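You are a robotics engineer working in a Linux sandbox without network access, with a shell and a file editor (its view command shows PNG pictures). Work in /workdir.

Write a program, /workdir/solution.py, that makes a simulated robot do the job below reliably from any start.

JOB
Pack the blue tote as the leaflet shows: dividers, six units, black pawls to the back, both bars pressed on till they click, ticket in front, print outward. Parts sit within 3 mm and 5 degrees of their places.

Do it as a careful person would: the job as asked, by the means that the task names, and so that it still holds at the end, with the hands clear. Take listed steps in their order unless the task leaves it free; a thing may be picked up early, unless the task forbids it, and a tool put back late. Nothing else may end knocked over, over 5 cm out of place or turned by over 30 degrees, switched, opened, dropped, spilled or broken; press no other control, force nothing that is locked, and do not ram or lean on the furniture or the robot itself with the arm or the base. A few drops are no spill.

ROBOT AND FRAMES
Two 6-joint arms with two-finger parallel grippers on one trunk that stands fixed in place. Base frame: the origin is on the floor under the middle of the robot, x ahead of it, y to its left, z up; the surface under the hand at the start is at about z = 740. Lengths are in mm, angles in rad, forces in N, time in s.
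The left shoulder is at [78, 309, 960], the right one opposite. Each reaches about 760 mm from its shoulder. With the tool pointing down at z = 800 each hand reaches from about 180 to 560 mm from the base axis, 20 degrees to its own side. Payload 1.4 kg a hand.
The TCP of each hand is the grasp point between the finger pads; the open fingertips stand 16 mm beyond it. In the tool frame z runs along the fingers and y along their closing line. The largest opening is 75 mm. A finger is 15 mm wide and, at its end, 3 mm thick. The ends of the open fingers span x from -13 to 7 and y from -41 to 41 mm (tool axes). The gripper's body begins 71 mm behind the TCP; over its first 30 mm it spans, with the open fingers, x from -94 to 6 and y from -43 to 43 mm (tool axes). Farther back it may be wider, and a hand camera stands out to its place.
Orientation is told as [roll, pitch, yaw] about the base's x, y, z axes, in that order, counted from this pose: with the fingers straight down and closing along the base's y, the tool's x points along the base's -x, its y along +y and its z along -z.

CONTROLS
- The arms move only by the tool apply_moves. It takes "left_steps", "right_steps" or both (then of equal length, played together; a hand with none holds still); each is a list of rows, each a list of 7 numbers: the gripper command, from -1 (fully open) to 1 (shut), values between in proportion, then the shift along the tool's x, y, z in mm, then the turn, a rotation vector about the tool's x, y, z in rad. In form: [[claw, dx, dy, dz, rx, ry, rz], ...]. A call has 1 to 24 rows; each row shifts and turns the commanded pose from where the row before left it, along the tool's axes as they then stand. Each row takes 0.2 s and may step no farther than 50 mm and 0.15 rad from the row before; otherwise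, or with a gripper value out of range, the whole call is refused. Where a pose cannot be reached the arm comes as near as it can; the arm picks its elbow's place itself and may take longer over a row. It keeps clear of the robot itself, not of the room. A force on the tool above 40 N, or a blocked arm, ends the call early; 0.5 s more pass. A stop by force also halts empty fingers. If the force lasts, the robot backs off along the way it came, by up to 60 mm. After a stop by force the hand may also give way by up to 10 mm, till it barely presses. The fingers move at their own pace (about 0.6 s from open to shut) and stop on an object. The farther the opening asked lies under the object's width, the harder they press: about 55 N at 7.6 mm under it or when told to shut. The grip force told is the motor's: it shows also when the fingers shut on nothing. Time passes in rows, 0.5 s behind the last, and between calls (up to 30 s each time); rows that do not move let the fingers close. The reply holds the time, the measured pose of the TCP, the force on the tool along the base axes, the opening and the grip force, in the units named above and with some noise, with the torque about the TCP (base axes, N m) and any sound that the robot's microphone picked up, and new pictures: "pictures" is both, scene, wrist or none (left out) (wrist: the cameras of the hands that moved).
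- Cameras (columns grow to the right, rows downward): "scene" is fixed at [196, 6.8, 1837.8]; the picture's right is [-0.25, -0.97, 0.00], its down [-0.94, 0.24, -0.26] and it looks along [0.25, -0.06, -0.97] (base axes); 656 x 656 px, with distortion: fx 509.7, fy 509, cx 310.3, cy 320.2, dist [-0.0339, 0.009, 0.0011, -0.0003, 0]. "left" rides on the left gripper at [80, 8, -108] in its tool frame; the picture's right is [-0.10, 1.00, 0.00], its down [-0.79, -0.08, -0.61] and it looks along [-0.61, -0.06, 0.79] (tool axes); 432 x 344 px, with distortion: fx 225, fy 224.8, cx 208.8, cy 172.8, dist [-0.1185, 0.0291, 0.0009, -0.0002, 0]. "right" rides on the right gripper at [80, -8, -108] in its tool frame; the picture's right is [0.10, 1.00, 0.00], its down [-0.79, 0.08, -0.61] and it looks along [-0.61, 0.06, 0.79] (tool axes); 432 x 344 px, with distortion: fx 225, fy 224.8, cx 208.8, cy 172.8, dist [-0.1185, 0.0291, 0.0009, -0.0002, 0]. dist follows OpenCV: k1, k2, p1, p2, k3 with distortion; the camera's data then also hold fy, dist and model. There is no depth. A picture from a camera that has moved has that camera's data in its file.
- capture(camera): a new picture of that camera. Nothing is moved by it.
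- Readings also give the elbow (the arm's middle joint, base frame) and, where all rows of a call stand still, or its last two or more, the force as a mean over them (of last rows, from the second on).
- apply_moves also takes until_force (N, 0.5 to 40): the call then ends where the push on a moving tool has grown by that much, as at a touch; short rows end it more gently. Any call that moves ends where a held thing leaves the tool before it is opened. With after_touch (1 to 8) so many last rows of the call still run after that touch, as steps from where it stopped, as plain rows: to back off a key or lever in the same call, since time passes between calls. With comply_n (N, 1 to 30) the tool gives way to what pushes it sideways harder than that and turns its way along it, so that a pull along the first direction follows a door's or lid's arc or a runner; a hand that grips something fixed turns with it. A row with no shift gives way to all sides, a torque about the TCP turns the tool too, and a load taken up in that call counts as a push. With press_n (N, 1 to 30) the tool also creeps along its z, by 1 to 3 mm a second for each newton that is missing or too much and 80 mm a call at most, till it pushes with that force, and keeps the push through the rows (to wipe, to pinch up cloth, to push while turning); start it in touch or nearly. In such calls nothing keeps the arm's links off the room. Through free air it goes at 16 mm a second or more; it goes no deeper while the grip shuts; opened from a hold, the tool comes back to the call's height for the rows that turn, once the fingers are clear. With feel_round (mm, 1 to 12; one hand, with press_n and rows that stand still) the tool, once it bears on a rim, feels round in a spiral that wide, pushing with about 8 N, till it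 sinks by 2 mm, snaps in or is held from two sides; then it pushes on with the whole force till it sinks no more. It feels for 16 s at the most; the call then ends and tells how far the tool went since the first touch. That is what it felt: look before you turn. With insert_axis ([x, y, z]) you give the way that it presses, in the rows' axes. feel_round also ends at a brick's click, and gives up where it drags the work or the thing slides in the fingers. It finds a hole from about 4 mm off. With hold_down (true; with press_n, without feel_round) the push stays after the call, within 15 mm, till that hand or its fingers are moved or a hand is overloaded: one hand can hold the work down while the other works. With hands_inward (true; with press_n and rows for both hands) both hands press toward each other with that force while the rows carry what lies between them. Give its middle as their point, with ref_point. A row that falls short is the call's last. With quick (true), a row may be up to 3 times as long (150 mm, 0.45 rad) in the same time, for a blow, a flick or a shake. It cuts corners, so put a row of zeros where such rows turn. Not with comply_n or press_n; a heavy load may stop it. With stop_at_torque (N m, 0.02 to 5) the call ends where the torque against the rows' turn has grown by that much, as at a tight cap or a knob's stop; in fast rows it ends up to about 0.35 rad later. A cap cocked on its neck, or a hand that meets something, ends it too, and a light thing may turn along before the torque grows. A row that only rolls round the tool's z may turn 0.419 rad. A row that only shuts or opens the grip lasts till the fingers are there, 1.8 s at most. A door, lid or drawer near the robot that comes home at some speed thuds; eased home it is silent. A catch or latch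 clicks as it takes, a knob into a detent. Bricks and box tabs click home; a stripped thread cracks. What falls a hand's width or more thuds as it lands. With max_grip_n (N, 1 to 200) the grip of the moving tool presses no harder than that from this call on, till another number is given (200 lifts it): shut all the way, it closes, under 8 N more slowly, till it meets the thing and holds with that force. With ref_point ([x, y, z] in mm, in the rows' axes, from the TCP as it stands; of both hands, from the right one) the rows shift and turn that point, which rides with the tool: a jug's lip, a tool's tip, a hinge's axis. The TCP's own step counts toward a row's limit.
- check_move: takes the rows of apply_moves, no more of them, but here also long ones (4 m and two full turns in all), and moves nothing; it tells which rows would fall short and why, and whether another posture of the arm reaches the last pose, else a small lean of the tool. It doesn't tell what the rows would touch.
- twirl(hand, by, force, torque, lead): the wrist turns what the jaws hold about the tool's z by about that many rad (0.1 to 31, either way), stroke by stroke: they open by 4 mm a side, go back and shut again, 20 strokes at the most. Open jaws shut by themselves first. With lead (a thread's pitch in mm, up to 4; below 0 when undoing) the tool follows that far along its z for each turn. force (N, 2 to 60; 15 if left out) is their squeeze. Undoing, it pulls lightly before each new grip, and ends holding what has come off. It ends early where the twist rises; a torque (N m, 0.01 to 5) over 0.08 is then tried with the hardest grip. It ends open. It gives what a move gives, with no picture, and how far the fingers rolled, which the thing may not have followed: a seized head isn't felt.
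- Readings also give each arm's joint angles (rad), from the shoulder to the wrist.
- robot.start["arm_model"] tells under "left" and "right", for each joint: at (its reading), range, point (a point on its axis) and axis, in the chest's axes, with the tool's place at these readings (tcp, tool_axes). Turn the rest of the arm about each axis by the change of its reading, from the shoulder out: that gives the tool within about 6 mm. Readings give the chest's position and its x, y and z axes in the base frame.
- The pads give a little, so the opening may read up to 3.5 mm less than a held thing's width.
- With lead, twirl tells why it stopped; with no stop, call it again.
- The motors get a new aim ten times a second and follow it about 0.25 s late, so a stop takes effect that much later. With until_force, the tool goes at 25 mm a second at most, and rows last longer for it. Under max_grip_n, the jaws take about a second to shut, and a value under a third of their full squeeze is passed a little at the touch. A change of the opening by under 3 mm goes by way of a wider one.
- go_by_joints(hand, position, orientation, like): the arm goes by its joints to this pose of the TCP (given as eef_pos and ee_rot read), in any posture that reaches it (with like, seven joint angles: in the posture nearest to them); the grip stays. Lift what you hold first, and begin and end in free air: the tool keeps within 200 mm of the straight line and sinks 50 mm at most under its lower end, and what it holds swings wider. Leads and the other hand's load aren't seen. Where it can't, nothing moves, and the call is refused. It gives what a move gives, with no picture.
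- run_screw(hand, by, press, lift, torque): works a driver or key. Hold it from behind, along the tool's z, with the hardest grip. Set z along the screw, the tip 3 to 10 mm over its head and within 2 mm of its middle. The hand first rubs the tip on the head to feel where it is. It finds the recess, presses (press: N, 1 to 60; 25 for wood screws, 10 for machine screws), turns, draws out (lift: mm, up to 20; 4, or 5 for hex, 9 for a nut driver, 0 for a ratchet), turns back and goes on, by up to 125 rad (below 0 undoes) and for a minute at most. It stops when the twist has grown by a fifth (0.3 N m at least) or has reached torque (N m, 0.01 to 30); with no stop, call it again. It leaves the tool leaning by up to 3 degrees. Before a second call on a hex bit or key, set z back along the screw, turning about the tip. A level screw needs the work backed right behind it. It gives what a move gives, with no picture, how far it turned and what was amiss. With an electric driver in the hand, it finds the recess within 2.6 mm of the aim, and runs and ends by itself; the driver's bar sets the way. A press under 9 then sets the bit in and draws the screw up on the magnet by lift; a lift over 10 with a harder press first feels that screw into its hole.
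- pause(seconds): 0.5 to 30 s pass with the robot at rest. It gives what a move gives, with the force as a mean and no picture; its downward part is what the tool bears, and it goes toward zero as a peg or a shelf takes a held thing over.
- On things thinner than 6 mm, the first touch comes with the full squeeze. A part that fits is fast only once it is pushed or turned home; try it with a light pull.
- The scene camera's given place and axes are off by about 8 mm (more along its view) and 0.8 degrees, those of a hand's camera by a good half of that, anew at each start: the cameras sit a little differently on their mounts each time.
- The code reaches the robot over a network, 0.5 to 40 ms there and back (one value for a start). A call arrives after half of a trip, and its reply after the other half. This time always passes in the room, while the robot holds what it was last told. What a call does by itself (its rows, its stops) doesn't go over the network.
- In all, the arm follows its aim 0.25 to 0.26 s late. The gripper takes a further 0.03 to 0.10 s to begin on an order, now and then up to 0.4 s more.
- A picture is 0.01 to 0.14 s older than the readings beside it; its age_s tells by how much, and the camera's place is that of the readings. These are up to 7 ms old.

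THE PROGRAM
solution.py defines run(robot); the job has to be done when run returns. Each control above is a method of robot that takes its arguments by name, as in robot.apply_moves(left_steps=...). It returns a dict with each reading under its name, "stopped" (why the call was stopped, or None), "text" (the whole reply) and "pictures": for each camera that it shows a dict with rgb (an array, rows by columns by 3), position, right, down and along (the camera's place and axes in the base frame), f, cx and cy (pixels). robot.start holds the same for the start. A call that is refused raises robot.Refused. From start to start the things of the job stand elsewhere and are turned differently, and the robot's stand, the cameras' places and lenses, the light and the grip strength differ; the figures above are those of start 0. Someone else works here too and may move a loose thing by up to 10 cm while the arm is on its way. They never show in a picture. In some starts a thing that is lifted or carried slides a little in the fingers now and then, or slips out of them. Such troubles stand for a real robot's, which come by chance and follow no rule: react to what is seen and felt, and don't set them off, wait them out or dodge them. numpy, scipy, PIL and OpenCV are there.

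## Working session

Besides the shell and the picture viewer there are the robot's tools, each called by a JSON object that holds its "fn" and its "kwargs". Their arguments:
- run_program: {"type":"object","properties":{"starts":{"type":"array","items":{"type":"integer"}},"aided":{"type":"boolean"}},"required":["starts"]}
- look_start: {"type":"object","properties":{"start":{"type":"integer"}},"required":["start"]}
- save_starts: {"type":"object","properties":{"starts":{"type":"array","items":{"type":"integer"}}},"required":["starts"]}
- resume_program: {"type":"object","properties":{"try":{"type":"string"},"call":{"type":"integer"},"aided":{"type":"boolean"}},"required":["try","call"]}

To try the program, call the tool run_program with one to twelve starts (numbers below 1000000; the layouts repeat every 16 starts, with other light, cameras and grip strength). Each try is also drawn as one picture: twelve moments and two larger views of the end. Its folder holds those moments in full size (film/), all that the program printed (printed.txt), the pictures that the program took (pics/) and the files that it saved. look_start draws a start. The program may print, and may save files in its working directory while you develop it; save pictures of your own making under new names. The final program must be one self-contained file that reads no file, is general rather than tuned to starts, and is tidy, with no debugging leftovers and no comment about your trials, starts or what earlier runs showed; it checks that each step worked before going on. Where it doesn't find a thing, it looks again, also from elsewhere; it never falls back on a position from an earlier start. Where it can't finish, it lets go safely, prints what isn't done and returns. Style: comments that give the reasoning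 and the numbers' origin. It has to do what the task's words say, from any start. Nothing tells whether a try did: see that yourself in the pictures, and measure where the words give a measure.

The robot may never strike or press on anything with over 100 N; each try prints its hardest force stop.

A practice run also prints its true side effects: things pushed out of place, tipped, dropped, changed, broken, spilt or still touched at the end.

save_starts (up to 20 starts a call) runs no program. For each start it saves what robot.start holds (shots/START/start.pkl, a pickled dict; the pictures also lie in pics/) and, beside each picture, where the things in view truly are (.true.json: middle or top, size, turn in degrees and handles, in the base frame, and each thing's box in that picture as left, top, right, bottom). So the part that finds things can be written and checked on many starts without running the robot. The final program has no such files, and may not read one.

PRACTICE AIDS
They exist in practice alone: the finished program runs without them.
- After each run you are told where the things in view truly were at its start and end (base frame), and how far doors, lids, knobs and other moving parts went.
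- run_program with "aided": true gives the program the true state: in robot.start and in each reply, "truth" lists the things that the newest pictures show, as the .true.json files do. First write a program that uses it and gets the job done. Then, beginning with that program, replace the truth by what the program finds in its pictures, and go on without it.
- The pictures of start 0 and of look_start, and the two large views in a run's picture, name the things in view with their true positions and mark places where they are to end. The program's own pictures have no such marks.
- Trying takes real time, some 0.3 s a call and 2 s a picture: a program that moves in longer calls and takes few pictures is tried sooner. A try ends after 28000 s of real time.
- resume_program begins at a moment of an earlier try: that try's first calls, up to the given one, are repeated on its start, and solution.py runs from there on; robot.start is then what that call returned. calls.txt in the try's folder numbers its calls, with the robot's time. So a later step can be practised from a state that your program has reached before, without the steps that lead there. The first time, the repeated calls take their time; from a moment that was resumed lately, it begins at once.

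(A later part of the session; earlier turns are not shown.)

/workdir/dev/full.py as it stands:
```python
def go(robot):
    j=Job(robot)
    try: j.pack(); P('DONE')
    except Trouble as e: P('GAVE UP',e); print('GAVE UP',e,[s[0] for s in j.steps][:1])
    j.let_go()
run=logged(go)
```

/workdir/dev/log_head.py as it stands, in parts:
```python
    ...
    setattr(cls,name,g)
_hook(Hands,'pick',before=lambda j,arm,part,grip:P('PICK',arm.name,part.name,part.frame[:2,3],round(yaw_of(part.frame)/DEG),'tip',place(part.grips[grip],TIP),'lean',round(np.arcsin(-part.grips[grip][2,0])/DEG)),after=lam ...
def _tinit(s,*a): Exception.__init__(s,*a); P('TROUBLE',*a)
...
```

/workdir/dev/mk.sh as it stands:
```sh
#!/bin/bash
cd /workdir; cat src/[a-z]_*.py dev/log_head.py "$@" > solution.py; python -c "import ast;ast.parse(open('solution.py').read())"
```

```bash
cd /workdir; sed -i "s/_hook(Hands,'pick',before=lambda j,arm,part,grip:/_hook(Hands,'pick',before=lambda j,arm,part,grip,*a:/" dev/log_head.py; cat src/g_hands.py src/h_job.py
```

```text
# ----------------------------------------------------------------------------
# Picking parts up and setting them down
# ----------------------------------------------------------------------------

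RISE = 78.0  # mm: lifts a part from the tote's floor, or from the rack, clear of everything
EASY_REACH = 660.0  # mm out from a shoulder: a tube there is gripped with the elbow well bent


def raised(frame, height):
    return shifted(frame, height * UP)


class Relief:
    """A height map with 1 mm cells round a place: it tests many grips at once, each with
    its way down from above."""

    HALF = 300

    def __init__(self, centre, bodies):
        self.corner = centre[:2] - self.HALF
        self.heights = np.full((2 * self.HALF,) * 2, TABLE_Z, np.float32)
        solids = [place(frame, corners) for shape, frame in bodies for corners in shape.corners]
        for points in sorted(solids, key=lambda points: points[:, 2].max()):
            outline = cv2.convexHull(np.rint(points[:, :2] - self.corner).astype(np.int32))
            cv2.fillConvexPoly(self.heights, outline, points[:, 2].max())

    def clears(self, tools, points, beside, above):
        """For each tool pose, whether its points keep these distances (mm)."""
        disc = cv2.getStructuringElement(cv2.MORPH_ELLIPSE, (2 * beside + 1,) * 2)
        placed = points @ tools[:, :3, :3].transpose(0, 2, 1) + tools[:, None, :3, 3]
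        x, y = np.clip(placed[..., :2] - self.corner + 0.5, 0, 2 * self.HALF - 1).astype(int).T
        return (placed[..., 2].T > cv2.dilate(self.heights, disc)[y, x] + above).all(0)


class Hands(Survey):
    def rate(self, arm, part, frame):
        """Each grip's cost with the part at frame: low where the joints have room, infinite
        out of reach or where the hand does not fit. The fingers are better known than the
        camera, so they may pass closer."""
        tools = frame @ part.grips
        margin = np.minimum(arm.margin(tools), arm.margin(pose(RISE * UP) @ tools))
        good = margin > 0.02
        if good.any():
            others = [(thing.shape, thing.frame) for thing in self.located([part])]
            relief = Relief(frame[:3, 3], others + [(part.shape, frame)])
            good[good] = relief.clears(tools[good], arm.outline(part.opening, (1, -1)), 3, 2)
            good[good] = relief.clears(tools[good], arm.outline(0, (0,)), 8, 8)
        return np.where(good, (part.costs + 0.2 / (abs(margin) + 0.05)) / 2, np.inf)

    def confirm(self, arm, part, shift):
        """Look whether a part that stands free is still where it was, give or take shift (mm).
        A divider is seen edge on from here, and shows only some of its edges."""
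        part.unsettle(standing(shift, shift / 100))
        self.tote.unsettle(standing(0.5, 0.002))
        view = self.picture(arm)
        return self.see([view], [part], [self.tote, self.rack], 0.5) or (
            part.width < 6 and self.see([view], [part], accept=0.4))

    def pick(self, arm, part, index, rise=RISE):
        grip = part.grip = part.grips[index]
        arm.set_opening(OPEN)
        self.travel(arm, raised(part.frame @ grip, RISE))
        seen = self.confirm(arm, part, 2.5) or part.just_found
        part.just_found = False
        if seen:
            arm.set_opening(part.opening)
            arm.move(raised(part.frame @ grip, 34))
            seen = self.confirm(arm, part, 0.7) or self.shares.get(part, 1) > 0.25
        if not seen:
            part.lose()
            raise Trouble(f"the {part.name} is not where it was")
        arm.move(arm.hovering(part.frame @ grip, 5), 8)
        arm.aim(part.frame @ grip, TIP[None], 1.2)
        arm.land(part.frame @ grip, TIP[None], 0)
        arm.set_opening(0)
        part.take(arm)
        arm.check_grip()
        arm.move(raised(arm.tool, rise), 12)

    def draws(self, unit):
        """Clear ways to slide a unit toward a shoulder: cost, arm, pinch, and the tool's shifts
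        back from the pinch and along with the unit."""
        for arm, (pinch, cost), swerve in itertools.product(self.arms.values(), edge_pinches(), (0, 25, -25)):
            tool, home = unit.frame @ pinch, (shoulder(arm.side) - unit.frame[:3, 3]) * (1, 1, 0)
            draw = rot((0, 0, swerve * DEG)) @ unit_vectors(home) * max(np.linalg.norm(home) - EASY_REACH, 40)
            back = -40 * unit_vectors(tool[:3, 2] * (1, 1, 0))
            shifts = np.linspace(0, 1, 7)[:, None] * draw
            tools = [shifted(tool, shift) for shift in (*shifts, back, draw + back, back + RISE * UP)]
            margin = arm.margin(np.array(tools)).min()
            if margin > 0.03:
                points = [place(frame, arm.outline(PINCH_OPENING)) for frame in tools]
                points += [place(unit.frame, unit.shape.outline) + shift for shift in shifts[1:]]
                # The table is to be passed closely, so the points are tested a little higher.
                room = self.gap(np.concatenate(points) + 12 * UP, [unit], 12)
                if room > 4:
                    yield cost + (swerve / 25) ** 2 + 0.1 / margin + 12 / room, arm, pinch, back, draw

    def draw_nearer(self, unit):
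        """For a grip on the tube the camera hangs under the hand, and keeps it from lying flat.
        Rolled on its side, and with only the body's near edge to meet, the hand reaches a unit
        that stands 60 mm farther. The pinch is askew to the body, so it has to be light.
        False if there is no room for that."""
        way = min(self.draws(unit), key=lambda way: way[0], default=None)
        if way is None:
            return False
        _, arm, pinch, back, draw = way
        arm.set_opening(OPEN)
        self.travel(arm, shifted(unit.frame @ pinch, back + RISE * UP))
        if not self.confirm(arm, unit, 2.5) and not unit.just_found:
            unit.lose()
            raise Trouble("the unit is not where it was")
        arm.set_opening(PINCH_OPENING)
        arm.move(shifted(unit.frame @ pinch, back + 20 * UP), 12)
        self.confirm(arm, unit, 0.7)
        tool = unit.frame @ pinch
        unit.lose()
        for shift in (back, back / 2):
            arm.move(shifted(tool, shift), 6)
        try:
            arm.move(tool, 5, trust=0)
            arm.set_opening(0, max_grip_n=10)
            if arm.opening > 8:
                arm.move(shifted(tool, draw + 2 * UP), 6, trust=0)
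                unit.last_seen = shifted(unit.last_seen, draw)
        finally:
            arm.set_opening(PINCH_OPENING, max_grip_n=200)
            arm.move(shifted(arm.tool, back), 8, trust=0)
        arm.move(raised(arm.tool, RISE), 12)
        arm.set_opening(OPEN)
        self.find_lost()
        return True

    def watch(self, arm, tools, target, yaw):
        """Have the other hand's camera look at target from the side, clear of these tool poses."""
        watcher, postures = self.other(arm), [arm.joints_for(tool) for tool in tools]
        for lean, distance in itertools.product((30, 50), (230, 260, 300, 340, 380)):
            vantage = self.vantage(watcher, target, yaw, distance, lean * DEG)
            if vantage is not None and all(
                    self.arm_gap(watcher, watcher.joints_for(vantage), joints) > 38 for joints in postures):
                self.travel(watcher, vantage)
                return [watcher, arm]
        return [arm]

    def track(self, thing, views, *tries):
        """Find a thing anew. Each try tells the sigmas by which it may have moved, and the share of
        its edges that must show. True if one of the views shows it, None if it is hidden from all."""
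        for sigmas, accept in tries:
            before, shares = self.belief.copy(), []
            thing.unsettle(sigmas)
            for view in views:
                self.see([view], [thing], accept=accept)
                shares += self.shares.values()
            if not shares or max(shares) >= accept:
                return True if shares else None
            self.belief.restore(before)
        return False

    def check_tote(self, views):
        """The tote is light: a part that jams can drag it along. Away from its place it has to fit
        well, for its many parallel edges can be mistaken for each other. If it is missed again
        just after a search has found it, that is put down to the view."""
        near, far = standing(0.7, 0.003), standing(6, 0.03)
        missed = self.track(self.tote, views, (near, 0.55), (far, 0.7), (near, 0.45)) is False
        self.tote_lost = missed and not self.tote_lost
        if self.tote_lost:
            raise Trouble("the tote is not where it was")

    def look_at_load(self, arm, cameras, slide):
        """The load may have slid by so many mm in the fingers, and turned by as many degrees.
        Where it does not show, but the opening tells of it, it is taken to sit as before."""
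        part, views = arm.held, [self.picture(camera) for camera in cameras]
        self.check_tote(views)
        sigmas = slide * np.array([1, 0.03, 1, 0.03 * DEG, DEG, DEG if part.round else 0.03 * DEG])
        found = self.track(part, views, (sigmas, 0.6), (3 * sigmas, 0.6), (sigmas, 0.5))
        if found is False and part.width < 6:
            raise Trouble(f"the {part.name} is not seen in the hand")
        return found

    def target(self, arm, goal, height=0.0):
        """The tool's pose that has its load this high over goal, which is in the tote's frame."""
        return arm.tool_for(raised(self.tote.frame @ goal, height))

    def misfit(self, part, goal):
        """How far each of the part's tips is from its place, along the tote's axes."""
        return place(inv(self.tote.frame) @ part.frame, part.tips) - place(goal, part.tips)

    def arrive(self, arm, goal, height, cameras):
        """Carry the load to this height over goal, and see how it sits in the hand there.
        Gives the cameras to go on with."""
        self.travel(arm, self.target(arm, goal, height))
        if not self.look_at_load(arm, cameras, 3.0) and cameras == [arm]:
            tools = [raised(arm.tool, rise) for rise in (-height, -height / 2, 0)]
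            cameras = self.watch(arm, tools, arm.held.frame[:3, 3], 70 * DEG * arm.side)
            self.look_at_load(arm, cameras, 3.0)
        return cameras

    def approach(self, arm, goal, hover, cameras):
        """Bring the load to just over its hover. Gives the cameras to go on with."""
        height = max(25, TOTE_RIM + 20 - place(goal, arm.held.tips)[0, 2])
        cameras = self.arrive(arm, goal, height, cameras)
        if height > hover + 20 and not self.lower(arm, goal, hover + 15, 20, 1.6):
            self.back_out(arm, goal, height)
        return cameras

    def set_down(self, arm, goal, hover, beyond, slack, cameras):
        """Land the load within slack of goal from a hover so many mm over it. Friction spoils some
        landings by chance, most of all on a nearly straight elbow."""
        part = arm.held
        for _ in range(3):
            arm.move(arm.hovering(self.target(arm, goal), hover), 10)
            if cameras:
                self.look_at_load(arm, cameras, 1.0)
            arm.aim(self.target(arm, goal), part.keys(arm), 0.6)
            arm.land(self.target(arm, goal), part.keys(arm), beyond)
            if np.linalg.norm(self.misfit(part, goal)[:, :2], axis=1).max() < slack:
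                return

    def lower(self, arm, goal, end, stroke, slack, limit=np.inf):
        """Bring the load down to end (mm over goal) in strokes, each begun within slack of the
        line; false if it is stopped, or strays by more than limit. The arm is so soft that a
        stroke against a stop leans on it with only 0.4 N per mm. Friction alone can swallow a
        short stroke, so a longer one has to confirm the stop."""
        stopped = False
        while True:
            misfit = self.misfit(arm.held, goal)
            if abs(misfit[:, :2]).max() > limit:
                return False
            if abs(misfit[:, :2]).max() > slack:
                arm.move(self.target(arm, goal, misfit[:, 2].mean()), trust=3.5)
            height = self.misfit(arm.held, goal)[:, 2].mean() - stroke - 3 * stopped
            height = end if height < end + stroke / 5 and not stopped else height
            arm.move(self.target(arm, goal, height), max(4, stroke / 3), trust=3.5)
            short = self.misfit(arm.held, goal)[:, 2].mean() > height + 2.7 + 0.3 * stroke + 1.5 * stopped
            if short and (stopped or stroke > 10):
                return False
            if not short and height <= end:
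                return True
            stopped = short

    def back_out(self, arm, goal, height):
        """Give up this try, and draw the load straight up till it is that high over goal."""
        arm.move(raised(arm.tool, height - self.misfit(arm.held, goal)[:, 2].min()), 8, trust=0)
        raise Trouble(f"the {arm.held.name} does not go in")

    def release(self, arm, frame, sigmas, carrier):
        """Let go of the load, which is then expected at frame, and rise clear of it."""
        part, arm.held = arm.held, None
        part.put(frame, sigmas, carrier)
        arm.set_opening(part.opening)
        arm.move(raised(arm.tool, 55), 12)
        arm.set_opening(OPEN)

    def press(self, point, forces):
        """Press on a point (tote's frame) with shut fingertips, harder step by step; true if
        something snapped. The hand that can stand most upright does it, as a leaning wrist
        gives way."""
        options = []
        for arm, yaw, lean in itertools.product(self.arms.values(), (-25, 0, 25), LEANS[LEANS >= 0]):
            tool = grip_at(*place(self.tote.frame, point), yaw * DEG, lean)
            margin = arm.margin(np.array([tool, raised(tool, 40)])).min()
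            if margin > 0.05:
                options.append((lean + 0.06 / margin + abs(yaw) / 500, arm, inv(self.tote.frame) @ tool))
        _, arm, tool = min(options, key=lambda option: option[0])
        arm.set_opening(0)
        self.travel(arm, raised(self.tote.frame @ tool, 40))
        self.check_tote([self.picture(arm)])
        arm.move(arm.hovering(self.tote.frame @ tool, 7), 12)
        arm.aim(self.tote.frame @ tool, TIP[None], 1.2)
        arm.land(self.tote.frame @ tool, TIP[None], 3)
        for force in forces:
            if not self.snapped():
                arm.push(place(arm.tool, TIP), force)
        arm.relax()
        arm.move(raised(arm.tool, 40), trust=0)
        arm.set_opening(OPEN)
        self.tote.unsettle(standing(2, 0.01))
        return self.snapped()

    def snapped(self):
        return "snap" in self.heard or "click" in self.heard


# ----------------------------------------------------------------------------
# The job
# ----------------------------------------------------------------------------

HALF_TURN = flat(0, 0, 0, np.pi)

# A strip's places in the tote's frame, as the leaflet shows them, and the way there: the
# height at which it is about to meet its guides, the hover over that, how far it then goes
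< truncated lines 293-296 >
...t = collections.namedtuple("Seat", "places entry hover gentle watch_yaw high")


def either_way(frame):
    return [frame, frame @ HALF_TURN]


# A divider's corners are cut off over 14 mm, and wedge in the tote if pushed beside the slots.
# That holds it 30 mm high; once past there, nothing but the floor stops it.
LONG_SEAT = Seat(either_way(flat(0, 0, FLOOR, np.pi / 2)), SLOT_TOP + 2, 10, 26, 40 * DEG, 8)
SHORT_SEATS = [Seat(either_way(flat(0, y, FLOOR)), SLOT_TOP + 2, 10, 26, 75 * DEG, 8) for y in (SLOT_Y, -SLOT_Y)]
BAR_SEATS = [Seat(either_way(flat(0, y, TOTE_RIM)), TOTE_RIM + PIN_LENGTH - 1, 7, 0, 80 * DEG, 6.5)
             for y in (SOCKET_Y, -SOCKET_Y)]
TICKET_SEAT = Seat([flat(-107.7, 0, 14, np.pi / 2)], POCKET_TOP, 0, 0, 20 * DEG, 3.8)
# The pocket leaves the ticket 1 mm of play, less than the arm can hit. So one corner is dipped
# into its open middle, laid against the tote's wall and slid into the pocket's side; these then
# guide the other corner in. Each row has the first corner's place (the aims lie 3 to 4 mm
# inside the walls), then the ticket's tilt, and its slew, which decides what touches first.
TICKET_WAY = [(-113, 23, 78, 15, 0), (-112.5, 23, 46, 15, 1), (-103.5, 23, 46, 15, 1), (-104, 40, 46, 15, 1),
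              (-104.5, 41, 45, 0, -1), (-105, 39, 38, 0, 0)]
BESIDE = 3.8  # mm: a strip that has gone down beside its guides is at least 5 mm off
# Cells that are hard to reach come first, while the others can still serve as stopovers.
CELLS = [flat(52.5 * x, 88.9 * y, FLOOR) for x, y in ((1, -1), (-1, -1), (1, 0), (1, 1), (-1, 0), (-1, 1))]
TUBE_IN_CELL = pose((3.8, 0, 0))  # a unit sits in the middle of its cell, its tube a little behind
# Where an insertion has failed, the next aims lie round the first (mm along and across).
AIM_OFFSETS = [(0, 0), (0, 0), (1.2, 0), (-1.2, 0), (0, 1.2), (0, -1.2)]
TRIES = 10


class Job(Hands):
    def __init__(self, robot):
        super().__init__(robot)
        self.packed = {}  # part: its place in the tote's frame
        self.spots = []  # places on the table where units have stood
        self.leg_ends = []  # where the unit in the hand is to be set down, try by try
        self.steps = [("search for the parts", self.take_stock)]  # those still to do
        self.steps += [("long divider", self.insert, [self.long], LONG_SEAT)]
        self.steps += [("short divider", self.insert, self.shorts, seat) for seat in SHORT_SEATS]
        self.steps += [("unit", self.put_unit, cell @ TUBE_IN_CELL) for cell in CELLS]
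        self.steps += [("check of the units", self.inspect_units)]
        for seat in BAR_SEATS:
            self.steps += [("bar", self.insert, self.bars, seat), ("click of a bar", self.latch_bar, seat.places[0])]
        self.steps += [("ticket", self.insert, [self.ticket], TICKET_SEAT)]

    def holder(self, part):
        return part.carrier if isinstance(part.carrier, Arm) else None

    def persist(self, step, *arguments):
        """Repeat a step until it says that it is done."""
        trouble = None
        for attempt in range(TRIES):
            try:
                if trouble:
                    self.recover()
                trouble = None
                if step(attempt, *arguments):
                    return
            except Trouble as error:
                trouble = error
        raise trouble or Trouble("a part does not stay in its place")

    def recover(self):
        """Get the hands free, and find whatever has been lost."""
        for arm in self.arms.values():
            if not arm.held and arm.asked_opening == 0:
                arm.set_opening(arm.opening + 12)
            if self.clearance(arm, arm.joints) < 12:
                arm.move(raised(arm.tool, 50), 10, trust=0)
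            if not arm.held and arm.asked_opening < OPEN:
                arm.set_opening(OPEN)
        self.find_lost()

    def take_stock(self, attempt):
        self.find_lost()
        self.spots = [unit.frame[:2, 3] for unit in self.units]
        return True

    def fetch(self, parts, places):
        """Take up whichever of these parts goes best to one of the places; give that place."""
        frames = [self.tote.frame @ goal for goal in places]
        for part in parts:
            arm = self.holder(part)
            if arm:
                return arm, max(places, key=lambda goal: arm.margin(self.target(arm, goal)))
        options = []
        for arm, part in itertools.product(self.arms.values(), parts):
            here = self.rate(arm, part, part.frame)
            for goal, frame in zip(places, frames):
                costs = here + self.rate(arm, part, frame) if np.isfinite(here).any() else here
                options.append((costs.min(), arm, part, costs.argmin(), goal))
        cost, arm, part, grip, goal = min(options, key=lambda option: option[0])
        if cost == np.inf:
            raise Trouble(f"no grip takes the {part.name} to its place")
        self.pick(arm, part, grip)
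        return arm, goal

    def enter_straight(self, attempt, arm, goal, seat, cameras):
        entry = seat.entry - goal[2, 3]
        aim = goal @ pose((*AIM_OFFSETS[attempt % len(AIM_OFFSETS)], 0))
        cameras = self.approach(arm, raised(aim, entry), seat.hover, cameras)
        self.set_down(arm, raised(aim, entry), seat.hover, 1, 1.7, cameras)
        # The slots' mouths catch a divider that is up to 2.5 mm off.
        if not seat.gentle or self.lower(arm, aim, entry - seat.gentle, 5, 0.8, 2.8):
            self.lower(arm, aim, -5, 14, 1.4)

    def enter_by_corner(self, attempt, arm, goal, cameras):
        ways = [[pose((x, side * y, z), rot(np.multiply((-side * tilt, -1, -side * slew), DEG)) @ goal[:3, :3])
                 @ pose((-side * TICKET_SIZE / 2, 0, 0)) for x, y, z, tilt, slew in TICKET_WAY] for side in (1, -1)]
        room = [arm.margin(np.array([self.target(arm, frame) for frame in way])).min() for way in ways]
        way = ways[(np.argmax(room) + (attempt // 2) * (min(room) > 0.02)) % 2]
        cameras = self.arrive(arm, way[0], 0, cameras)
        arm.move(self.target(arm, way[1]), 10, trust=3.5)
        self.look_at_load(arm, cameras, 1.0)
        tools = [self.target(arm, frame) for frame in way[1:]]
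        arm.follow([joints for start, end in zip(tools, tools[1:]) for joints in arm.line_path(end, 3, start)], trust=0)
        if self.misfit(arm.held, goal)[:, 2].max() < POCKET_TOP - 6 - goal[2, 3]:
            self.lower(arm, goal, -5, 14, 1.4)

    def sits(self, part, goal, seat):
        misfit = self.misfit(part, goal)
        return abs(misfit[:, :2]).max() < BESIDE and -3 < misfit[:, 2].mean() and misfit[:, 2].max() < seat.high

    def insert(self, attempt, parts, seat):
        """Thread one of these parts into its guides and let go; true if it then sits there."""
        parts = [part for part in parts if part not in self.packed]
        for part, goal in itertools.product(parts, seat.places):
            if not self.holder(part) and self.accept(part, goal, self.sits(part, goal, seat)):
                return True  # it has slipped from the fingers into its place
        arm, goal = self.fetch(parts, seat.places)
        part, entry = arm.held, seat.entry - goal[2, 3]
        tools = [self.target(arm, goal, height) for height in (0, entry, max(entry + 25, 55))]
        cameras = self.watch(arm, tools, place(self.tote.frame @ goal, (0, 0, entry)),
                             (seat.watch_yaw + (0, -15, 10)[attempt % 3] * DEG) * arm.side)
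        self.heard = ""
        if part is self.ticket:
            self.enter_by_corner(attempt, arm, goal, cameras)
        else:
            self.enter_straight(attempt, arm, goal, seat, cameras)
        self.look_at_load(arm, cameras, 1.5)
        if not self.sits(part, goal, seat):
            self.back_out(arm, goal, entry + 25)
        self.release(arm, self.tote.frame @ goal, np.zeros(6), self.tote)
        views = [self.picture(camera) for camera in cameras]
        self.check_tote(views)
        if not self.track(part, views, ([0.8, 0.8, 2, 0.02, 0.02, 0.005], 0.55)):
            part.lose()
            self.find_lost()
        return self.accept(part, goal, self.sits(part, goal, seat))

    def accept(self, part, goal, sits):
        if sits:
            self.packed[part] = goal
            part.put(part.frame, standing(0.5, 0.003), self.tote)
        return sits

    def latch_bar(self, attempt, goal):
        """Both pins snap together, at some 15 N; pressing on one end does nothing."""
        return self.snapped() or self.press(place(goal, (0, 0, BAR_HEIGHT)), (8, 12, 16, 20, 24))

    def stopovers(self, unit):
        """Free places to turn a unit at, or to leave it for the other hand."""
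        frames = [self.tote.frame @ cell @ turn @ TUBE_IN_CELL for cell in CELLS for turn in (np.eye(4), HALF_TURN)]
        frames += [flat(*spot, TABLE_Z, yaw) for spot in self.spots for yaw in np.arange(8) * 45 * DEG]
        outline = unit.shape.outline[unit.shape.outline[:, 2] < UNIT_BODY + 1][::4]
        return [frame for frame in frames if self.gap(place(frame, outline), [unit], 8) > 3.5]

    def next_leg(self, unit, goal, stopovers):
        """The first leg of the cheapest way to goal: its cost in all, arm, grip and end.
        A leg costs as much as an awkward grip."""
        frames, arms = [goal, unit.frame, *stopovers], list(self.arms.values())
        rates = np.array([[self.rate(arm, unit, frame) for frame in frames] for arm in arms])
        legs = np.array([(rates + rates[:, [k]]).min((0, 2)) for k in range(len(frames))]) + 2.5
        remaining = np.r_[0, np.full(len(frames) - 1, np.inf)]
        for _ in range(2):
            remaining = np.minimum(remaining, (legs + remaining).min(1))
        end = (legs[1] + remaining).argmin()
        side, grip = np.unravel_index((rates[:, 1] + rates[:, end]).argmin(), rates[:, 1].shape)
        return legs[1, end] + remaining[end], arms[side], grip, frames[end]

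    def anchored(self, frame):
        """What a unit at frame stands on, and its place there: a cell moves with the tote."""
        in_tote = (abs(place(inv(self.tote.frame), frame[:3, 3])[:2]) < (TOTE_X, TOTE_Y)).all()
        ground = self.tote if in_tote else self.surroundings
        return ground, inv(ground.frame) @ frame

    def plan_unit(self, loose, frame):
        """The unit that goes best to frame, with the cost, arm, grip and end of its first leg."""
        loose = [unit for unit in loose if np.linalg.norm((unit.frame - frame)[:2, 3]) < 30] or loose
        plans = [(unit, *self.next_leg(unit, frame, [])) for unit in loose]
        if min(plan[1] for plan in plans) > 6.5:
            unit = min(loose, key=lambda unit: np.linalg.norm(unit.frame[:2, 3] - (300, frame[1, 3])))
            plans.append((unit, *self.next_leg(unit, frame, self.stopovers(unit))))
        return min(plans, key=lambda plan: plan[1])

    def put_unit(self, attempt, goal):
        """One leg on a unit's way to goal; true once it stands there."""
        loose = [unit for unit in self.units if unit not in self.packed]
        unit, nudge = next((unit for unit in loose if self.holder(unit)), None), False
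        if unit:  # its last landing failed: once more, then back to where it came from
            self.leg_ends = self.leg_ends[1:] or self.leg_ends
        else:
            unit, cost, arm, grip, end = self.plan_unit(loose, self.tote.frame @ goal)
            # A rate over 1.9 means a hand that leans by 55 degrees on an all but straight arm.
            awkward = min(self.rate(hand, unit, unit.frame).min() for hand in self.arms.values()) > 1.9
            if awkward and self.anchored(unit.frame)[0] is not self.tote and self.draw_nearer(unit):
                return False
            if cost == np.inf:
                raise Trouble("no grip takes a unit to its cell")
            self.leg_ends = [self.anchored(frame) for frame in (end, end, unit.frame)]
            # A unit is seen better standing than in the hand, so a small correction goes by feel.
            nudge = abs(self.misfit(unit, inv(self.tote.frame) @ end)).max() < 6
            self.pick(arm, unit, grip, 5 if nudge else RISE)
        arm, (ground, spot) = self.holder(unit), self.leg_ends[0]
        end = inv(self.tote.frame) @ ground.frame @ spot
        self.set_down(arm, end, 5, 3.5, 1.2, [] if nudge else self.approach(arm, end, 5, [arm]))
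        if self.misfit(unit, end)[:, 2].max() > 7:
            unit.distrust_grip()
            self.back_out(arm, end, RISE)
        self.release(arm, self.tote.frame @ end, standing(2.5, 0.03), ground)
        view = self.picture(arm)
        arm.distrust_joints()
        if not self.see([view], [unit], [self.tote]):
            unit.lose()
            self.find_lost()
        return self.accept(unit, goal, self.unit_sits(unit, goal, 0.5 if attempt < TRIES - 3 else 0.75))

    def unit_sits(self, unit, goal, share):
        """Whether it is within this share of the 3 mm and 5 degrees that the task allows; the
        rest is left for the camera's error."""
        error = inv(self.tote.frame @ goal) @ unit.frame
        return max(np.linalg.norm(error[:2, 3]) / 3, np.linalg.norm(rotvec(error[:3, :3])) / (5 * DEG)) < share

    def inspect_units(self, attempt):
        """The hands have worked close beside them, so look at all once more before the bars go on."""
        for unit in self.units:
            unit.unsettle(standing(1.5, 0.02))
        views = self.close_views(place(self.tote.frame, (0, 0, UNIT_BODY)), self.units)
        for unit in self.units:
            goal = self.packed[unit]
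            seen = self.track(unit, views, (standing(0.5, 0.01), 0.5), (standing(5, 0.1), 0.5))
            if seen and not self.unit_sits(unit, goal, 0.7):
                del self.packed[unit]
                self.persist(self.put_unit, goal)
        return True

    def pack(self):
        while self.steps:
            self.persist(*self.steps[0][1:])
            self.steps.pop(0)

    def let_go(self):
        """Stand what the hands still hold where it came from, and get clear of everything."""
        for arm in self.arms.values():
            with contextlib.suppress(Trouble):
                if arm.held:
                    goal = inv(self.tote.frame) @ arm.held.taken_from
                    self.travel(arm, self.target(arm, goal, RISE))
                    self.lower(arm, goal, -2, 10, 1.4)
            with contextlib.suppress(Trouble):
                if arm.held:
                    self.release(arm, arm.held.frame, np.zeros(6), None)
                self.park(arm)


def run(robot):
    job = Job(robot)
    try:
        job.pack()
    except (Trouble, robot.Refused) as trouble:
        counts = collections.Counter(step[0] for step in job.steps)
        print(f"Not finished: {trouble}. Not done: {', '.join(f'{n} x {name}' for name, n in counts.items())}.")
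    finally:
        job.let_go()
```

```bash
cd /workdir; cat src/d_arm.py
```

```text
# ----------------------------------------------------------------------------
# The arms: where they truly are, and how to bring them to a pose
# ----------------------------------------------------------------------------

# Friction: a joint moves once its command is this far (rad) from the middle of a band. Fitted
# to commands and readings in free air: the arm's weight (per N m) widens the band and moves it.
FRICTION = np.array([8.9, 13.0, 18.3, 22.5, 19.3, 14.8]) * 1e-3
FRICTION_BY_WEIGHT = np.array([0, 1.9, 0, 0, 0, 0]) * 1e-3
MIDDLE_BY_WEIGHT = np.array([0, -0.5, -0.55, -0.6, 0, 0]) * 1e-3
STIFFNESS = np.array([80, 80, 80, 10, 10, 10.0])  # N m per rad
LEAST_STEP = np.array([0.7, 1.5, 6.0, 1.5, 1.5, 1.5]) * 1e-3  # smaller ones come out by chance
RELUCTANCE = np.array([30, 0, 150, 30, 30, 15.0])  # mm per rad: the elbow is the coarsest to trim
# How links depart from their motors, fitted to hand-camera poses: bend per N m of
# weight, and backlash (the link trails the motor's last motion).
BEND = np.array([0.0, 0.8, 2.5, 1.3, 10.0, 0.0]) * 1e-3
BACKLASH = np.array([2.9, 1.3, 0.0, 1.2, 2.5, 2.5]) * 1e-3
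OFFSET_SIGMA = np.array([10, 10, 10, 60, 35, 45]) * 1e-3  # the task: mostly 2 to 6 degrees
SLOP_SIGMA = np.array([1.0, 0.8, 0.8, 1.5, 1.5, 3.0]) * 1e-3  # what the fit leaves
STAND_PITCH = -0.013
OPEN = 75.0


class Trouble(Exception):
    """A step did not work."""


def tool_reading(reply, name):
    return pose(reply[name + "_eef_pos"],
                Rotation.from_euler("xyz", reply[name + "_ee_rot"]).as_matrix() @ DOWN)


class HandPart:
    """A finger (sign 1 or -1: its side along the tool's y) or the palm (sign 0)."""

    def __init__(self, arm, sign):
        self.arm, self.sign, self.name = arm, sign, f"{arm.name} hand {sign}"
        self.shape = finger_shape(sign, sign == arm.side) if sign else palm_shape(arm.side)

    def locate(self):
        tool, motion = self.arm.locate()
        return tool @ pose((0, self.sign * self.arm.opening / 2, 0)), motion

    @property
    def frame(self):
        return self.locate()[0]


class Arm:
    def __init__(self, rig, name):
        self.rig, self.belief, self.name, self.side = rig, rig.belief, name, SIDE[name]
        start = rig.robot.start
        self.offsets = self.belief.add(OFFSET_SIGMA)
        self.stand_error = self.belief.add([2.5, 3.5, 2.5, 0.002, 0.004, 0.002])
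        # The task has the fingertips off by only some millimetres, so the shoulder's
        # place makes up for most of what the wrist's offset does on its 230 mm lever.
        self.belief.tie(self.stand_error, self.offsets.start + 3, [230, 0, -45, 0, 0, 0])
        self.bend = self.belief.add(0.3 * BEND + 3e-4)
        self.backlash = self.belief.add(np.array([1, 0.5, 0.3, 1, 1, 3]) * 1e-3)
        self.slop = self.belief.add(SLOP_SIGMA)
        self.mount_error = self.belief.add([4, 3, 5, 0.008, 0.008, 0.008])
        self.command = tool_reading(start, name)
        self.mount = inv(self.command) @ camera_pose(start["pictures"][name])
        self.joints = inverse(self.side, self.command)
        self.play = np.zeros(6)  # -1 to 1: the side of its backlash that each motor is on
        self.opening, self.asked_opening = start[name + "_gripper_width"], OPEN
        self.band_error = np.zeros((2, 6))  # of its middle and its half width, as learnt so far
        self.force, self.held, self.adrift = np.zeros(3), None, False
        self.parts = [HandPart(self, sign) for sign in (1, -1, 0)]

    def advance(self, joints):
        step = joints - self.joints
        self.play = np.clip(self.play + step / 0.003, -1, 1)
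        # The unexplained error is new after a joint has gone some 0.15 rad.
        self.belief.fade(self.slop, np.exp(-abs(step) / 0.15), SLOP_SIGMA)
        self.joints = joints

    def distrust_joints(self):
        """Let the next picture alone tell where the camera is: the readings are good to a
        millimetre, and would spoil a measurement that is good to a third of one."""
        self.belief.loosen(self.slop, 3 * SLOP_SIGMA)

    def read(self, reply):
        reading = tool_reading(reply, self.name)
        self.advance(inverse(self.side, reading))
        self.opening = reply[self.name + "_gripper_width"]
        self.force = np.array(reply[self.name + "_ft_force"])

    def true_joints(self, joints, play):
        mean = self.belief.mean
        weight = gravity_torques(*forward(self.side, joints))
        return (joints + mean[self.offsets] + mean[self.slop] + (BEND + mean[self.bend]) * weight
                - (BACKLASH + mean[self.backlash]) * play), weight

    def stand(self):
        nominal = pose(shoulder(self.side), rot((0, STAND_PITCH, 0)))
        stand, motion = self.belief.frame(np.eye(4), None, nominal, self.stand_error)
        return stand @ pose(-shoulder(self.side)), motion

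    def locate(self, joints=None, play=None):
        """The tool's true pose, and its motion by the unknowns."""
        joints = self.joints if joints is None else joints
        play = self.play if play is None else play
        angles, weight = self.true_joints(joints, play)
        tool, points, directions = forward(self.side, angles)
        base, motion = self.stand()
        directions = directions @ base[:3, :3].T
        twists = np.c_[np.cross(place(base, points), directions), directions].T
        motion[:, self.offsets] = motion[:, self.slop] = twists
        motion[:, self.bend] = twists * weight
        motion[:, self.backlash] = -twists * play
        return base @ tool, motion

    @property
    def tool(self):
        return self.locate()[0]

    def locate_camera(self):
        return self.belief.frame(*self.locate(), self.mount, self.mount_error)

    def view(self, picture):
        """A picture tells the camera's read pose more finely than a reply tells the tool's."""
        self.advance(inverse(self.side, camera_pose(picture) @ inv(self.mount)))
        return View(picture, self.locate_camera)

    def joints_for(self, tool, play=0.0):
        """The readings at which the tool truly has this pose."""
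        angles = inverse(self.side, inv(self.stand()[0]) @ tool)
        joints = angles - self.belief.mean[self.offsets]
        return joints + angles - self.true_joints(joints, play)[0]

    def margin(self, tools):
        return joint_margin(inverse(self.side, inv(self.stand()[0]) @ tools) - self.belief.mean[self.offsets])

    def outline(self, opening, signs=(1, -1, 0)):
        """Points on the hand's parts, in the tool's frame."""
        return np.concatenate([part.shape.outline + (0, part.sign * opening / 2, 0)
                               for part in self.parts if part.sign in signs])

    def balls(self, joints):
        """Centres and radii of balls that cover the arm: its links first, then the hand."""
        tool, points, _ = forward(self.side, joints + self.belief.mean[self.offsets])
        tool, points = self.stand()[0] @ tool, place(self.stand()[0], points)
        links = [np.linspace(points[k], points[k + 1], n) for k, n in ((1, 6), (2, 6), (3, 2))]
        hand = place(tool, [(-44, 0, -125), (-65, 0, -80), (-10, 0, -85), (-20, 0, -35), (0, 0, 0),
                            (45, 0, -122), (86, 0, -118)])
        return np.concatenate(links + [hand]), np.r_[[45] * 6, [42] * 6, 40, 40, 45, 65, 65, 60, 42, 25, 30]

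    def rows_to(self, joints):
        """Rows that take the command to these joint angles, each within a row's limits."""
        goal = forward(self.side, joints)[0]
        turn = rotvec(self.command[:3, :3].T @ goal[:3, :3])
        shift = goal[:3, 3] - self.command[:3, 3]
        count = int(max(np.linalg.norm(shift) / 49, np.linalg.norm(turn) / 0.148)) + 1
        rows = [[self.claw, *((self.command[:3, :3] @ rot(turn * k / count)).T @ shift / count).tolist(),
                 *(turn / count).tolist()] for k in range(count)]
        self.command = goal
        return rows

    def send(self, commands):
        """Play joint commands."""
        rows = [row for joints in commands for row in self.rows_to(joints)]
        for first in range(0, len(rows), 24):
            self.play_rows(rows[first:first + 24])

    def play_rows(self, rows, **options):
        reply = self.rig.call("apply_moves", **{self.name + "_steps": rows}, **options)
        if reply["stopped"] or "commanded pose is now" in reply["text"] or "out of reach" in reply["text"]:
            self.command, self.adrift = tool_reading(reply, self.name), True
            if self.held and "left the tool" in reply["text"]:
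                self.held.lose()
            raise Trouble(f"the {self.name} arm did not get there: {reply['stopped']}")
        if self.held:
            self.check_grip()

    def check_grip(self):
        """The pads give, so the opening reads up to 3.5 mm under the width; on a sheet, 2."""
        part = self.held
        if not -(4 if part.width > 6 else 2.3) < self.opening - part.width < 2:
            part.lose()
            raise Trouble(f"the {part.name} is not between the fingers")

    def rehome(self):
        """Rows only tell changes, so the sum kept here drifts from the robot's command by a
        millimetre or two in a job, and by more at a stop. A move by joints to where the arm
        already stands sets the command anew. Only in free air."""
        command = forward(self.side, self.band(self.joints)[0])[0]
        angles = Rotation.from_matrix(command[:3, :3] @ DOWN).as_euler("xyz")
        with contextlib.suppress(self.rig.robot.Refused):
            self.rig.call("go_by_joints", hand=self.name, position=command[:3, 3].tolist(),
                          orientation=angles.tolist(), like=np.insert(self.joints, 2, 0.0).tolist())
            self.command, self.adrift = command, False

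    def band(self, joints):
        """The middle of the commands that leave the joints at rest there, and the half width."""
        weight = gravity_torques(*forward(self.side, joints))
        return self.band_error + [joints + MIDDLE_BY_WEIGHT * weight, FRICTION + FRICTION_BY_WEIGHT * abs(weight)]

    def follow(self, path, trust=np.inf):
        """Lead each moving joint by its friction; then return the command to the middle of
        the friction band, so that the arm does not creep. A miss of up to trust (mm) is put
        down to friction, a larger one to something in the way."""
        self.band_error[0] *= np.exp(-abs(path[-1] - self.joints).max() / 3)
        commands, heading = [], np.zeros(6)
        for joints in path:
            moving = abs(joints - self.joints) > LEAST_STEP
            heading = np.where(moving, np.sign(joints - self.joints), heading)
            middle, friction = self.band(joints)
            commands.append(middle + friction * heading)
            self.advance(np.where(moving, joints, self.joints))
        self.send(commands + 2 * commands[-1:] + [middle])
        if np.linalg.norm((forward(self.side, path[-1])[0] - forward(self.side, self.joints)[0])[:3, 3]) < trust:
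            self.learn(path[-1] - self.joints, heading)

    def learn(self, miss, heading):
        """What is missed in free air tells where the friction band lies in this posture. A
        miss that hardly moves the tool (under 70 mm per rad: a nearly straight elbow) is
        not chased, for the robot takes poses and not joint angles."""
        tool, motion = self.locate()
        twists = motion[:, self.offsets].T
        slopes = np.c_[twists[:, :3] + np.cross(twists[:, 3:], tool[:3, 3]), 150 * twists[:, 3:]]
        felt = slopes @ slopes.T
        miss = np.linalg.solve(felt + 70**2 * np.eye(6), felt @ miss) * abs(heading)
        miss *= 0.02 / max(abs(miss).max(), 0.02)
        limits = np.array([FRICTION + 0.01, 0.4 * FRICTION])
        self.band_error = np.clip(self.band_error + [0.3 * miss, 0.05 * miss * heading], -limits, limits)

    def hovering(self, goal, height):
        """The pose from which the shoulder's lift alone comes down to goal by height."""
        joints = self.joints_for(goal)
        joints[1] -= height / np.linalg.norm((goal[:3, 3] - shoulder(self.side))[:2])
        return self.locate(joints, np.zeros(6))[0]

    def landing(self, goal, keys):
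        """Where the shoulder's lift alone brings the key points (tool frame) level with
        goal: the joints there, what the points and the tool's turn then miss, and how
        the joints change that."""
        joints, play = self.joints.copy(), np.where(np.arange(6) == 1, 1.0, self.play)
        for _ in range(3):
            tool, motion = self.locate(joints, play)
            twists, points = motion[:, self.offsets].T, place(tool, keys)
            slopes = twists[:, None, :3] + np.cross(twists[:, None, 3:], points)
            miss = place(goal, keys) - points
            joints[1] += miss[:, 2].mean() / slopes[1, :, 2].mean()
        # Uneven height counts less than a miss sideways, a turn like a miss at 40 mm.
        miss = np.r_[(miss * (1, 1, 0.25)).ravel(), 40 * rotvec(goal[:3, :3] @ tool[:3, :3].T)]
        return joints, miss, np.c_[(slopes * (1, 1, 0.25)).reshape(6, -1), 40 * twists[:, 3:]].T

    def aim(self, goal, keys, tolerance):
        """Trim the hovering arm for a landing. Joints that stand still keep their angles
        exactly, so this is far finer than a straight move of all joints."""
        hover = (self.landing(goal, keys)[0] - self.joints)[1]
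        for _ in range(7):
            joints, miss, slopes = self.landing(goal, keys)
            if abs(miss[:-3]).max() < tolerance:
                return True
            used = np.ones(6, bool)
            for _ in range(2):  # the second time without the steps that are too small to make
                step = np.linalg.lstsq(np.r_[slopes * used, np.diag(RELUCTANCE)], np.r_[miss, np.zeros(6)], None)[0]
                used &= (abs(step) > LEAST_STEP) | (np.arange(6) == 1)
            sunk = joints[1] + step[1] - hover - self.joints[1]
            step[1] = sunk if abs(sunk) > 0.005 else 0.0  # the shoulder keeps the height, to 3 mm
            if not step[used].any():
                break
            self.follow([self.joints + step * used])
        return False

    def land(self, goal, keys, beyond):
        """Come down by the shoulder alone, and lean on what is met as if to go beyond (mm).
        Its friction may hold it back by up to 6 mm; then it is aimed that much lower."""
        for _ in range(2):
            joints = self.landing(shifted(goal, -beyond * UP), keys)[0]
            count = int(abs(joints[1] - self.joints[1]) / 0.006) + 1
            self.follow(np.linspace(self.joints, joints, count + 1)[1:], trust=0)
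            short = (place(self.tool, keys) - place(goal, keys))[:, 2].mean()
            if not 2 < short < 6:
                return
            beyond += short

    def push(self, point, force):
        """Bear down on point with this force (N). Each joint is led by the twist of its own
        spring: a command that merely lies deeper would bend the soft wrist and push sideways."""
        twists = self.locate()[1][:, self.offsets].T
        torques = -1e-3 * force * (twists[:, :3] + np.cross(twists[:, 3:], point))[:, 2]
        middle, friction = self.band(self.joints)
        lead = torques / STIFFNESS + np.clip(torques / STIFFNESS, -friction, friction)
        self.send([middle + share * lead for share in (0.5, 0.8, 1, 1, 1)])

    def relax(self):
        """Stop pushing."""
        self.send(self.band(self.joints)[:1])

    def line_path(self, goal, step=20.0, start=None):
        """Straight in the room, to a true pose."""
        start = self.tool if start is None else start
        turn, shift = rotvec(start[:3, :3].T @ goal[:3, :3]), goal[:3, 3] - start[:3, 3]
        count = int(max(np.linalg.norm(shift), 300 * np.linalg.norm(turn)) / step) + 2
        shares = np.sin(0.5 * np.pi * np.arange(1, count + 1) / count)
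        poses = [pose(start[:3, 3] + s * shift, start[:3, :3] @ rot(s * turn)) for s in shares]
        path, play, last = [], self.play, self.joints_for(start, self.play)
        for tool in poses:
            play = np.clip(play + (self.joints_for(tool, play) - last) / 0.003, -1, 1)
            last = self.joints_for(tool, play)
            path.append(last)
        return path

    def tool_for(self, frame):
        """The tool's pose that brings what it holds to frame."""
        return frame @ inv(self.held.frame) @ self.tool

    def move(self, goal, step=20.0, trust=np.inf):
        self.follow(self.line_path(goal, step), trust)

    def set_opening(self, opening, **options):
        self.asked_opening = opening
        self.play_rows([[self.claw, 0, 0, 0, 0, 0, 0]], **options)

    @property
    def claw(self):
        return float(np.clip(1 - 2 * self.asked_opening / OPEN, -1, 1))


def joint_path(corners, step):
    """Straight legs in joint space, each with a gentle start and end."""
    legs = []
    for start, goal in zip(corners, corners[1:]):
        count = int(abs(goal - start).max() / step * 1.4) + 2
        shares = 0.5 - 0.5 * np.cos(np.pi * np.arange(1, count + 1) / count)
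        legs.append(start + shares[:, None] * (goal - start))
    return np.concatenate(legs)


class Rig:
    """The robot with its cameras, and the belief about it and about the things."""

    def __init__(self, robot):
        self.robot, self.belief = robot, Belief()
        self.arms = {name: Arm(self, name) for name in SIDE}
        self.heard = ""

    def call(self, control, **arguments):
        reply = getattr(self.robot, control)(**arguments)
        for arm in self.arms.values():
            arm.read(reply)
        self.heard += reply["text"]
        return reply
```

```bash
cd /workdir; dev/mk.sh dev/full.py; cp -r src bak/src_h; cat dev/judge.py; ls /tmp/*.py
```

```text
# judge RUN: end state from the truth in the last logged replies (aided runs)
import sys,glob,pickle,re,numpy as np
for d in sorted(glob.glob(f'/workdir/runs/{sys.argv[1]}_start*'),key=lambda s:int(s.split('start')[-1])):
    t=open(d+'/log.txt').read().split('\n')
    ev=[re.sub(r'^\[(\d+) \d+s\]\s*',r'\1 ',l)[:60].replace('TROUBLE ','').replace('the ','') for l in t if re.search('TROUBLE|GAVE|REFUSED|INJECT|Error|SEARCH',l)]
    print(d.split('start')[-1],'DONE' if any('DONE' in l for l in t) else 'FAIL',sum('PICK' in l for l in t),'picks;','; '.join(ev))
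/tmp/a.py
/tmp/b.py
/tmp/c.py
/tmp/d.py
/tmp/dbg.py
/tmp/e.py
/tmp/ed1.py
/tmp/ed2.py
/tmp/ed3.py
/tmp/ed4.py
/tmp/f.py
```

{"fn": "run_program", "kwargs": {"starts": [89,90], "aided": true}}

```text
start 89: the program ran to its end; ended at 1186 s after 663 calls; force stops 0; side effects: none; picture: runs/036_start89/film.png
truly, at the start (base frame, mm): long divider middle [540.0, -303.0, 777.0], turned 0.0 degrees; short divider middle [575.0, -227.0, 777.0], turned 0.0 degrees; short divider middle [570.0, -281.0, 777.0], turned 0.0 degrees; finished ratchet unit middle [446.0, 178.0, 767.0], turned -5.0 degrees; finished ratchet unit middle [434.0, 288.0, 767.0], turned -5.0 degrees; finished ratchet unit middle [559.0, 181.0, 767.0], turned 178.0 degrees; finished ratchet unit middle [562.0, 306.0, 767.0], turned 11.0 degrees; finished ratchet unit middle [704.0, 196.0, 767.0], turned 4.0 degrees; finished ratchet unit middle [814.0, 222.0, 767.0], turned 178.0 degrees; lot ticket middle [428.0, -248.0, 789.0], turned -90.0 degrees; yellow stacking bar middle [540.0, -341.0, 753.0], turned -90.0 degrees; yellow stacking bar middle [540.0, -381.0, 753.0], turned -90.0 degrees; folded blue t-shirt middle [419.0, 553.0, 769.0], turned -89.0 degrees; folded blue t-shirt middle [426.0, 556.0, 749.0], turned -91.0 degrees; jack board middle [404.0, -767.0, 755.0], turned -90.0 degrees; jack board middle [470.0, -767.0, 755.0], turned -90.0 degrees
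truly, at the end (base frame, mm): long divider middle [552.0, -35.0, 769.0], turned 90.0 degrees; short divider middle [552.0, -80.0, 769.0], turned 0.0 degrees; short divider middle [552.0, 10.0, 769.0], turned 0.0 degrees; finished ratchet unit middle [604.0, -35.0, 771.0], turned -180.0 degrees; finished ratchet unit middle [500.0, -125.0, 771.0], turned 180.0 degrees; finished ratchet unit middle [605.0, -125.0, 771.0], turned -179.0 degrees; finished ratchet unit middle [605.0, 54.0, 771.0], turned -179.0 degrees; finished ratchet unit middle [500.0, -35.0, 771.0], turned -179.0 degrees; finished ratchet unit middle [500.0, 55.0, 771.0], turned -180.0 degrees; lot ticket middle [445.0, -35.0, 791.0], turned -90.0 degrees; yellow stacking bar middle [552.0, -124.0, 805.0], turned -90.0 degrees; yellow stacking bar middle [552.0, 54.0, 805.0], turned -90.0 degrees; folded blue t-shirt middle [419.0, 553.0, 769.0], turned -89.0 degrees; folded blue t-shirt middle [426.0, 556.0, 749.0], turned -91.0 degrees; jack board middle [404.0, -767.0, 755.0], turned -90.0 degrees; jack board middle [470.0, -767.0, 755.0], turned -90.0 degrees

start 90: the program ran to its end; ended at 1052 s after 621 calls; force stops 0; side effects: none; picture: runs/036_start90/film.png
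truly, at the start (base frame, mm): long divider middle [540.0, -203.0, 777.0], turned 0.0 degrees; short divider middle [575.0, -127.0, 777.0], turned 0.0 degrees; short divider middle [566.0, -181.0, 777.0], turned -1.0 degrees; finished ratchet unit middle [444.0, 272.0, 767.0], turned 3.0 degrees; finished ratchet unit middle [434.0, 374.0, 767.0], turned -7.0 degrees; finished ratchet unit middle [569.0, 277.0, 767.0], turned -177.0 degrees; finished ratchet unit middle [545.0, 407.0, 767.0], turned -1.0 degrees; finished ratchet unit middle [687.0, 287.0, 767.0], turned 0.0 degrees; finished ratchet unit middle [715.0, 391.0, 767.0], turned 171.0 degrees; lot ticket middle [428.0, -148.0, 789.0], turned -90.0 degrees; yellow stacking bar middle [540.0, -241.0, 753.0], turned -90.0 degrees; yellow stacking bar middle [540.0, -281.0, 753.0], turned -90.0 degrees; folded blue t-shirt middle [418.0, 653.0, 769.0], turned -89.0 degrees; folded blue t-shirt middle [425.0, 656.0, 749.0], turned -91.0 degrees; jack board middle [404.0, -667.0, 755.0], turned -90.0 degrees; jack board middle [470.0, -667.0, 755.0], turned -90.0 degrees
truly, at the end (base frame, mm): long divider middle [553.0, 67.0, 769.0], turned 89.0 degrees; short divider middle [554.0, 112.0, 769.0], turned -1.0 degrees; short divider middle [553.0, 23.0, 769.0], turned -1.0 degrees; finished ratchet unit middle [606.0, 66.0, 771.0], turned 180.0 degrees; finished ratchet unit middle [500.0, -22.0, 771.0], turned 179.0 degrees; finished ratchet unit middle [606.0, -23.0, 771.0], turned 179.0 degrees; finished ratchet unit middle [501.0, 67.0, 771.0], turned 179.0 degrees; finished ratchet unit middle [502.0, 157.0, 771.0], turned 180.0 degrees; finished ratchet unit middle [607.0, 155.0, 771.0],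 turned 179.0 degrees; lot ticket middle [446.0, 69.0, 791.0], turned -91.0 degrees; yellow stacking bar middle [555.0, 156.0, 805.0], turned -91.0 degrees; yellow stacking bar middle [553.0, -22.0, 805.0], turned -91.0 degrees; folded blue t-shirt middle [418.0, 653.0, 769.0], turned -89.0 degrees; folded blue t-shirt middle [425.0, 656.0, 749.0], turned -91.0 degrees; jack board middle [404.0, -667.0, 755.0], turned -90.0 degrees; jack board middle [404.0, -727.0, 755.0], turned -90.0 degrees
```

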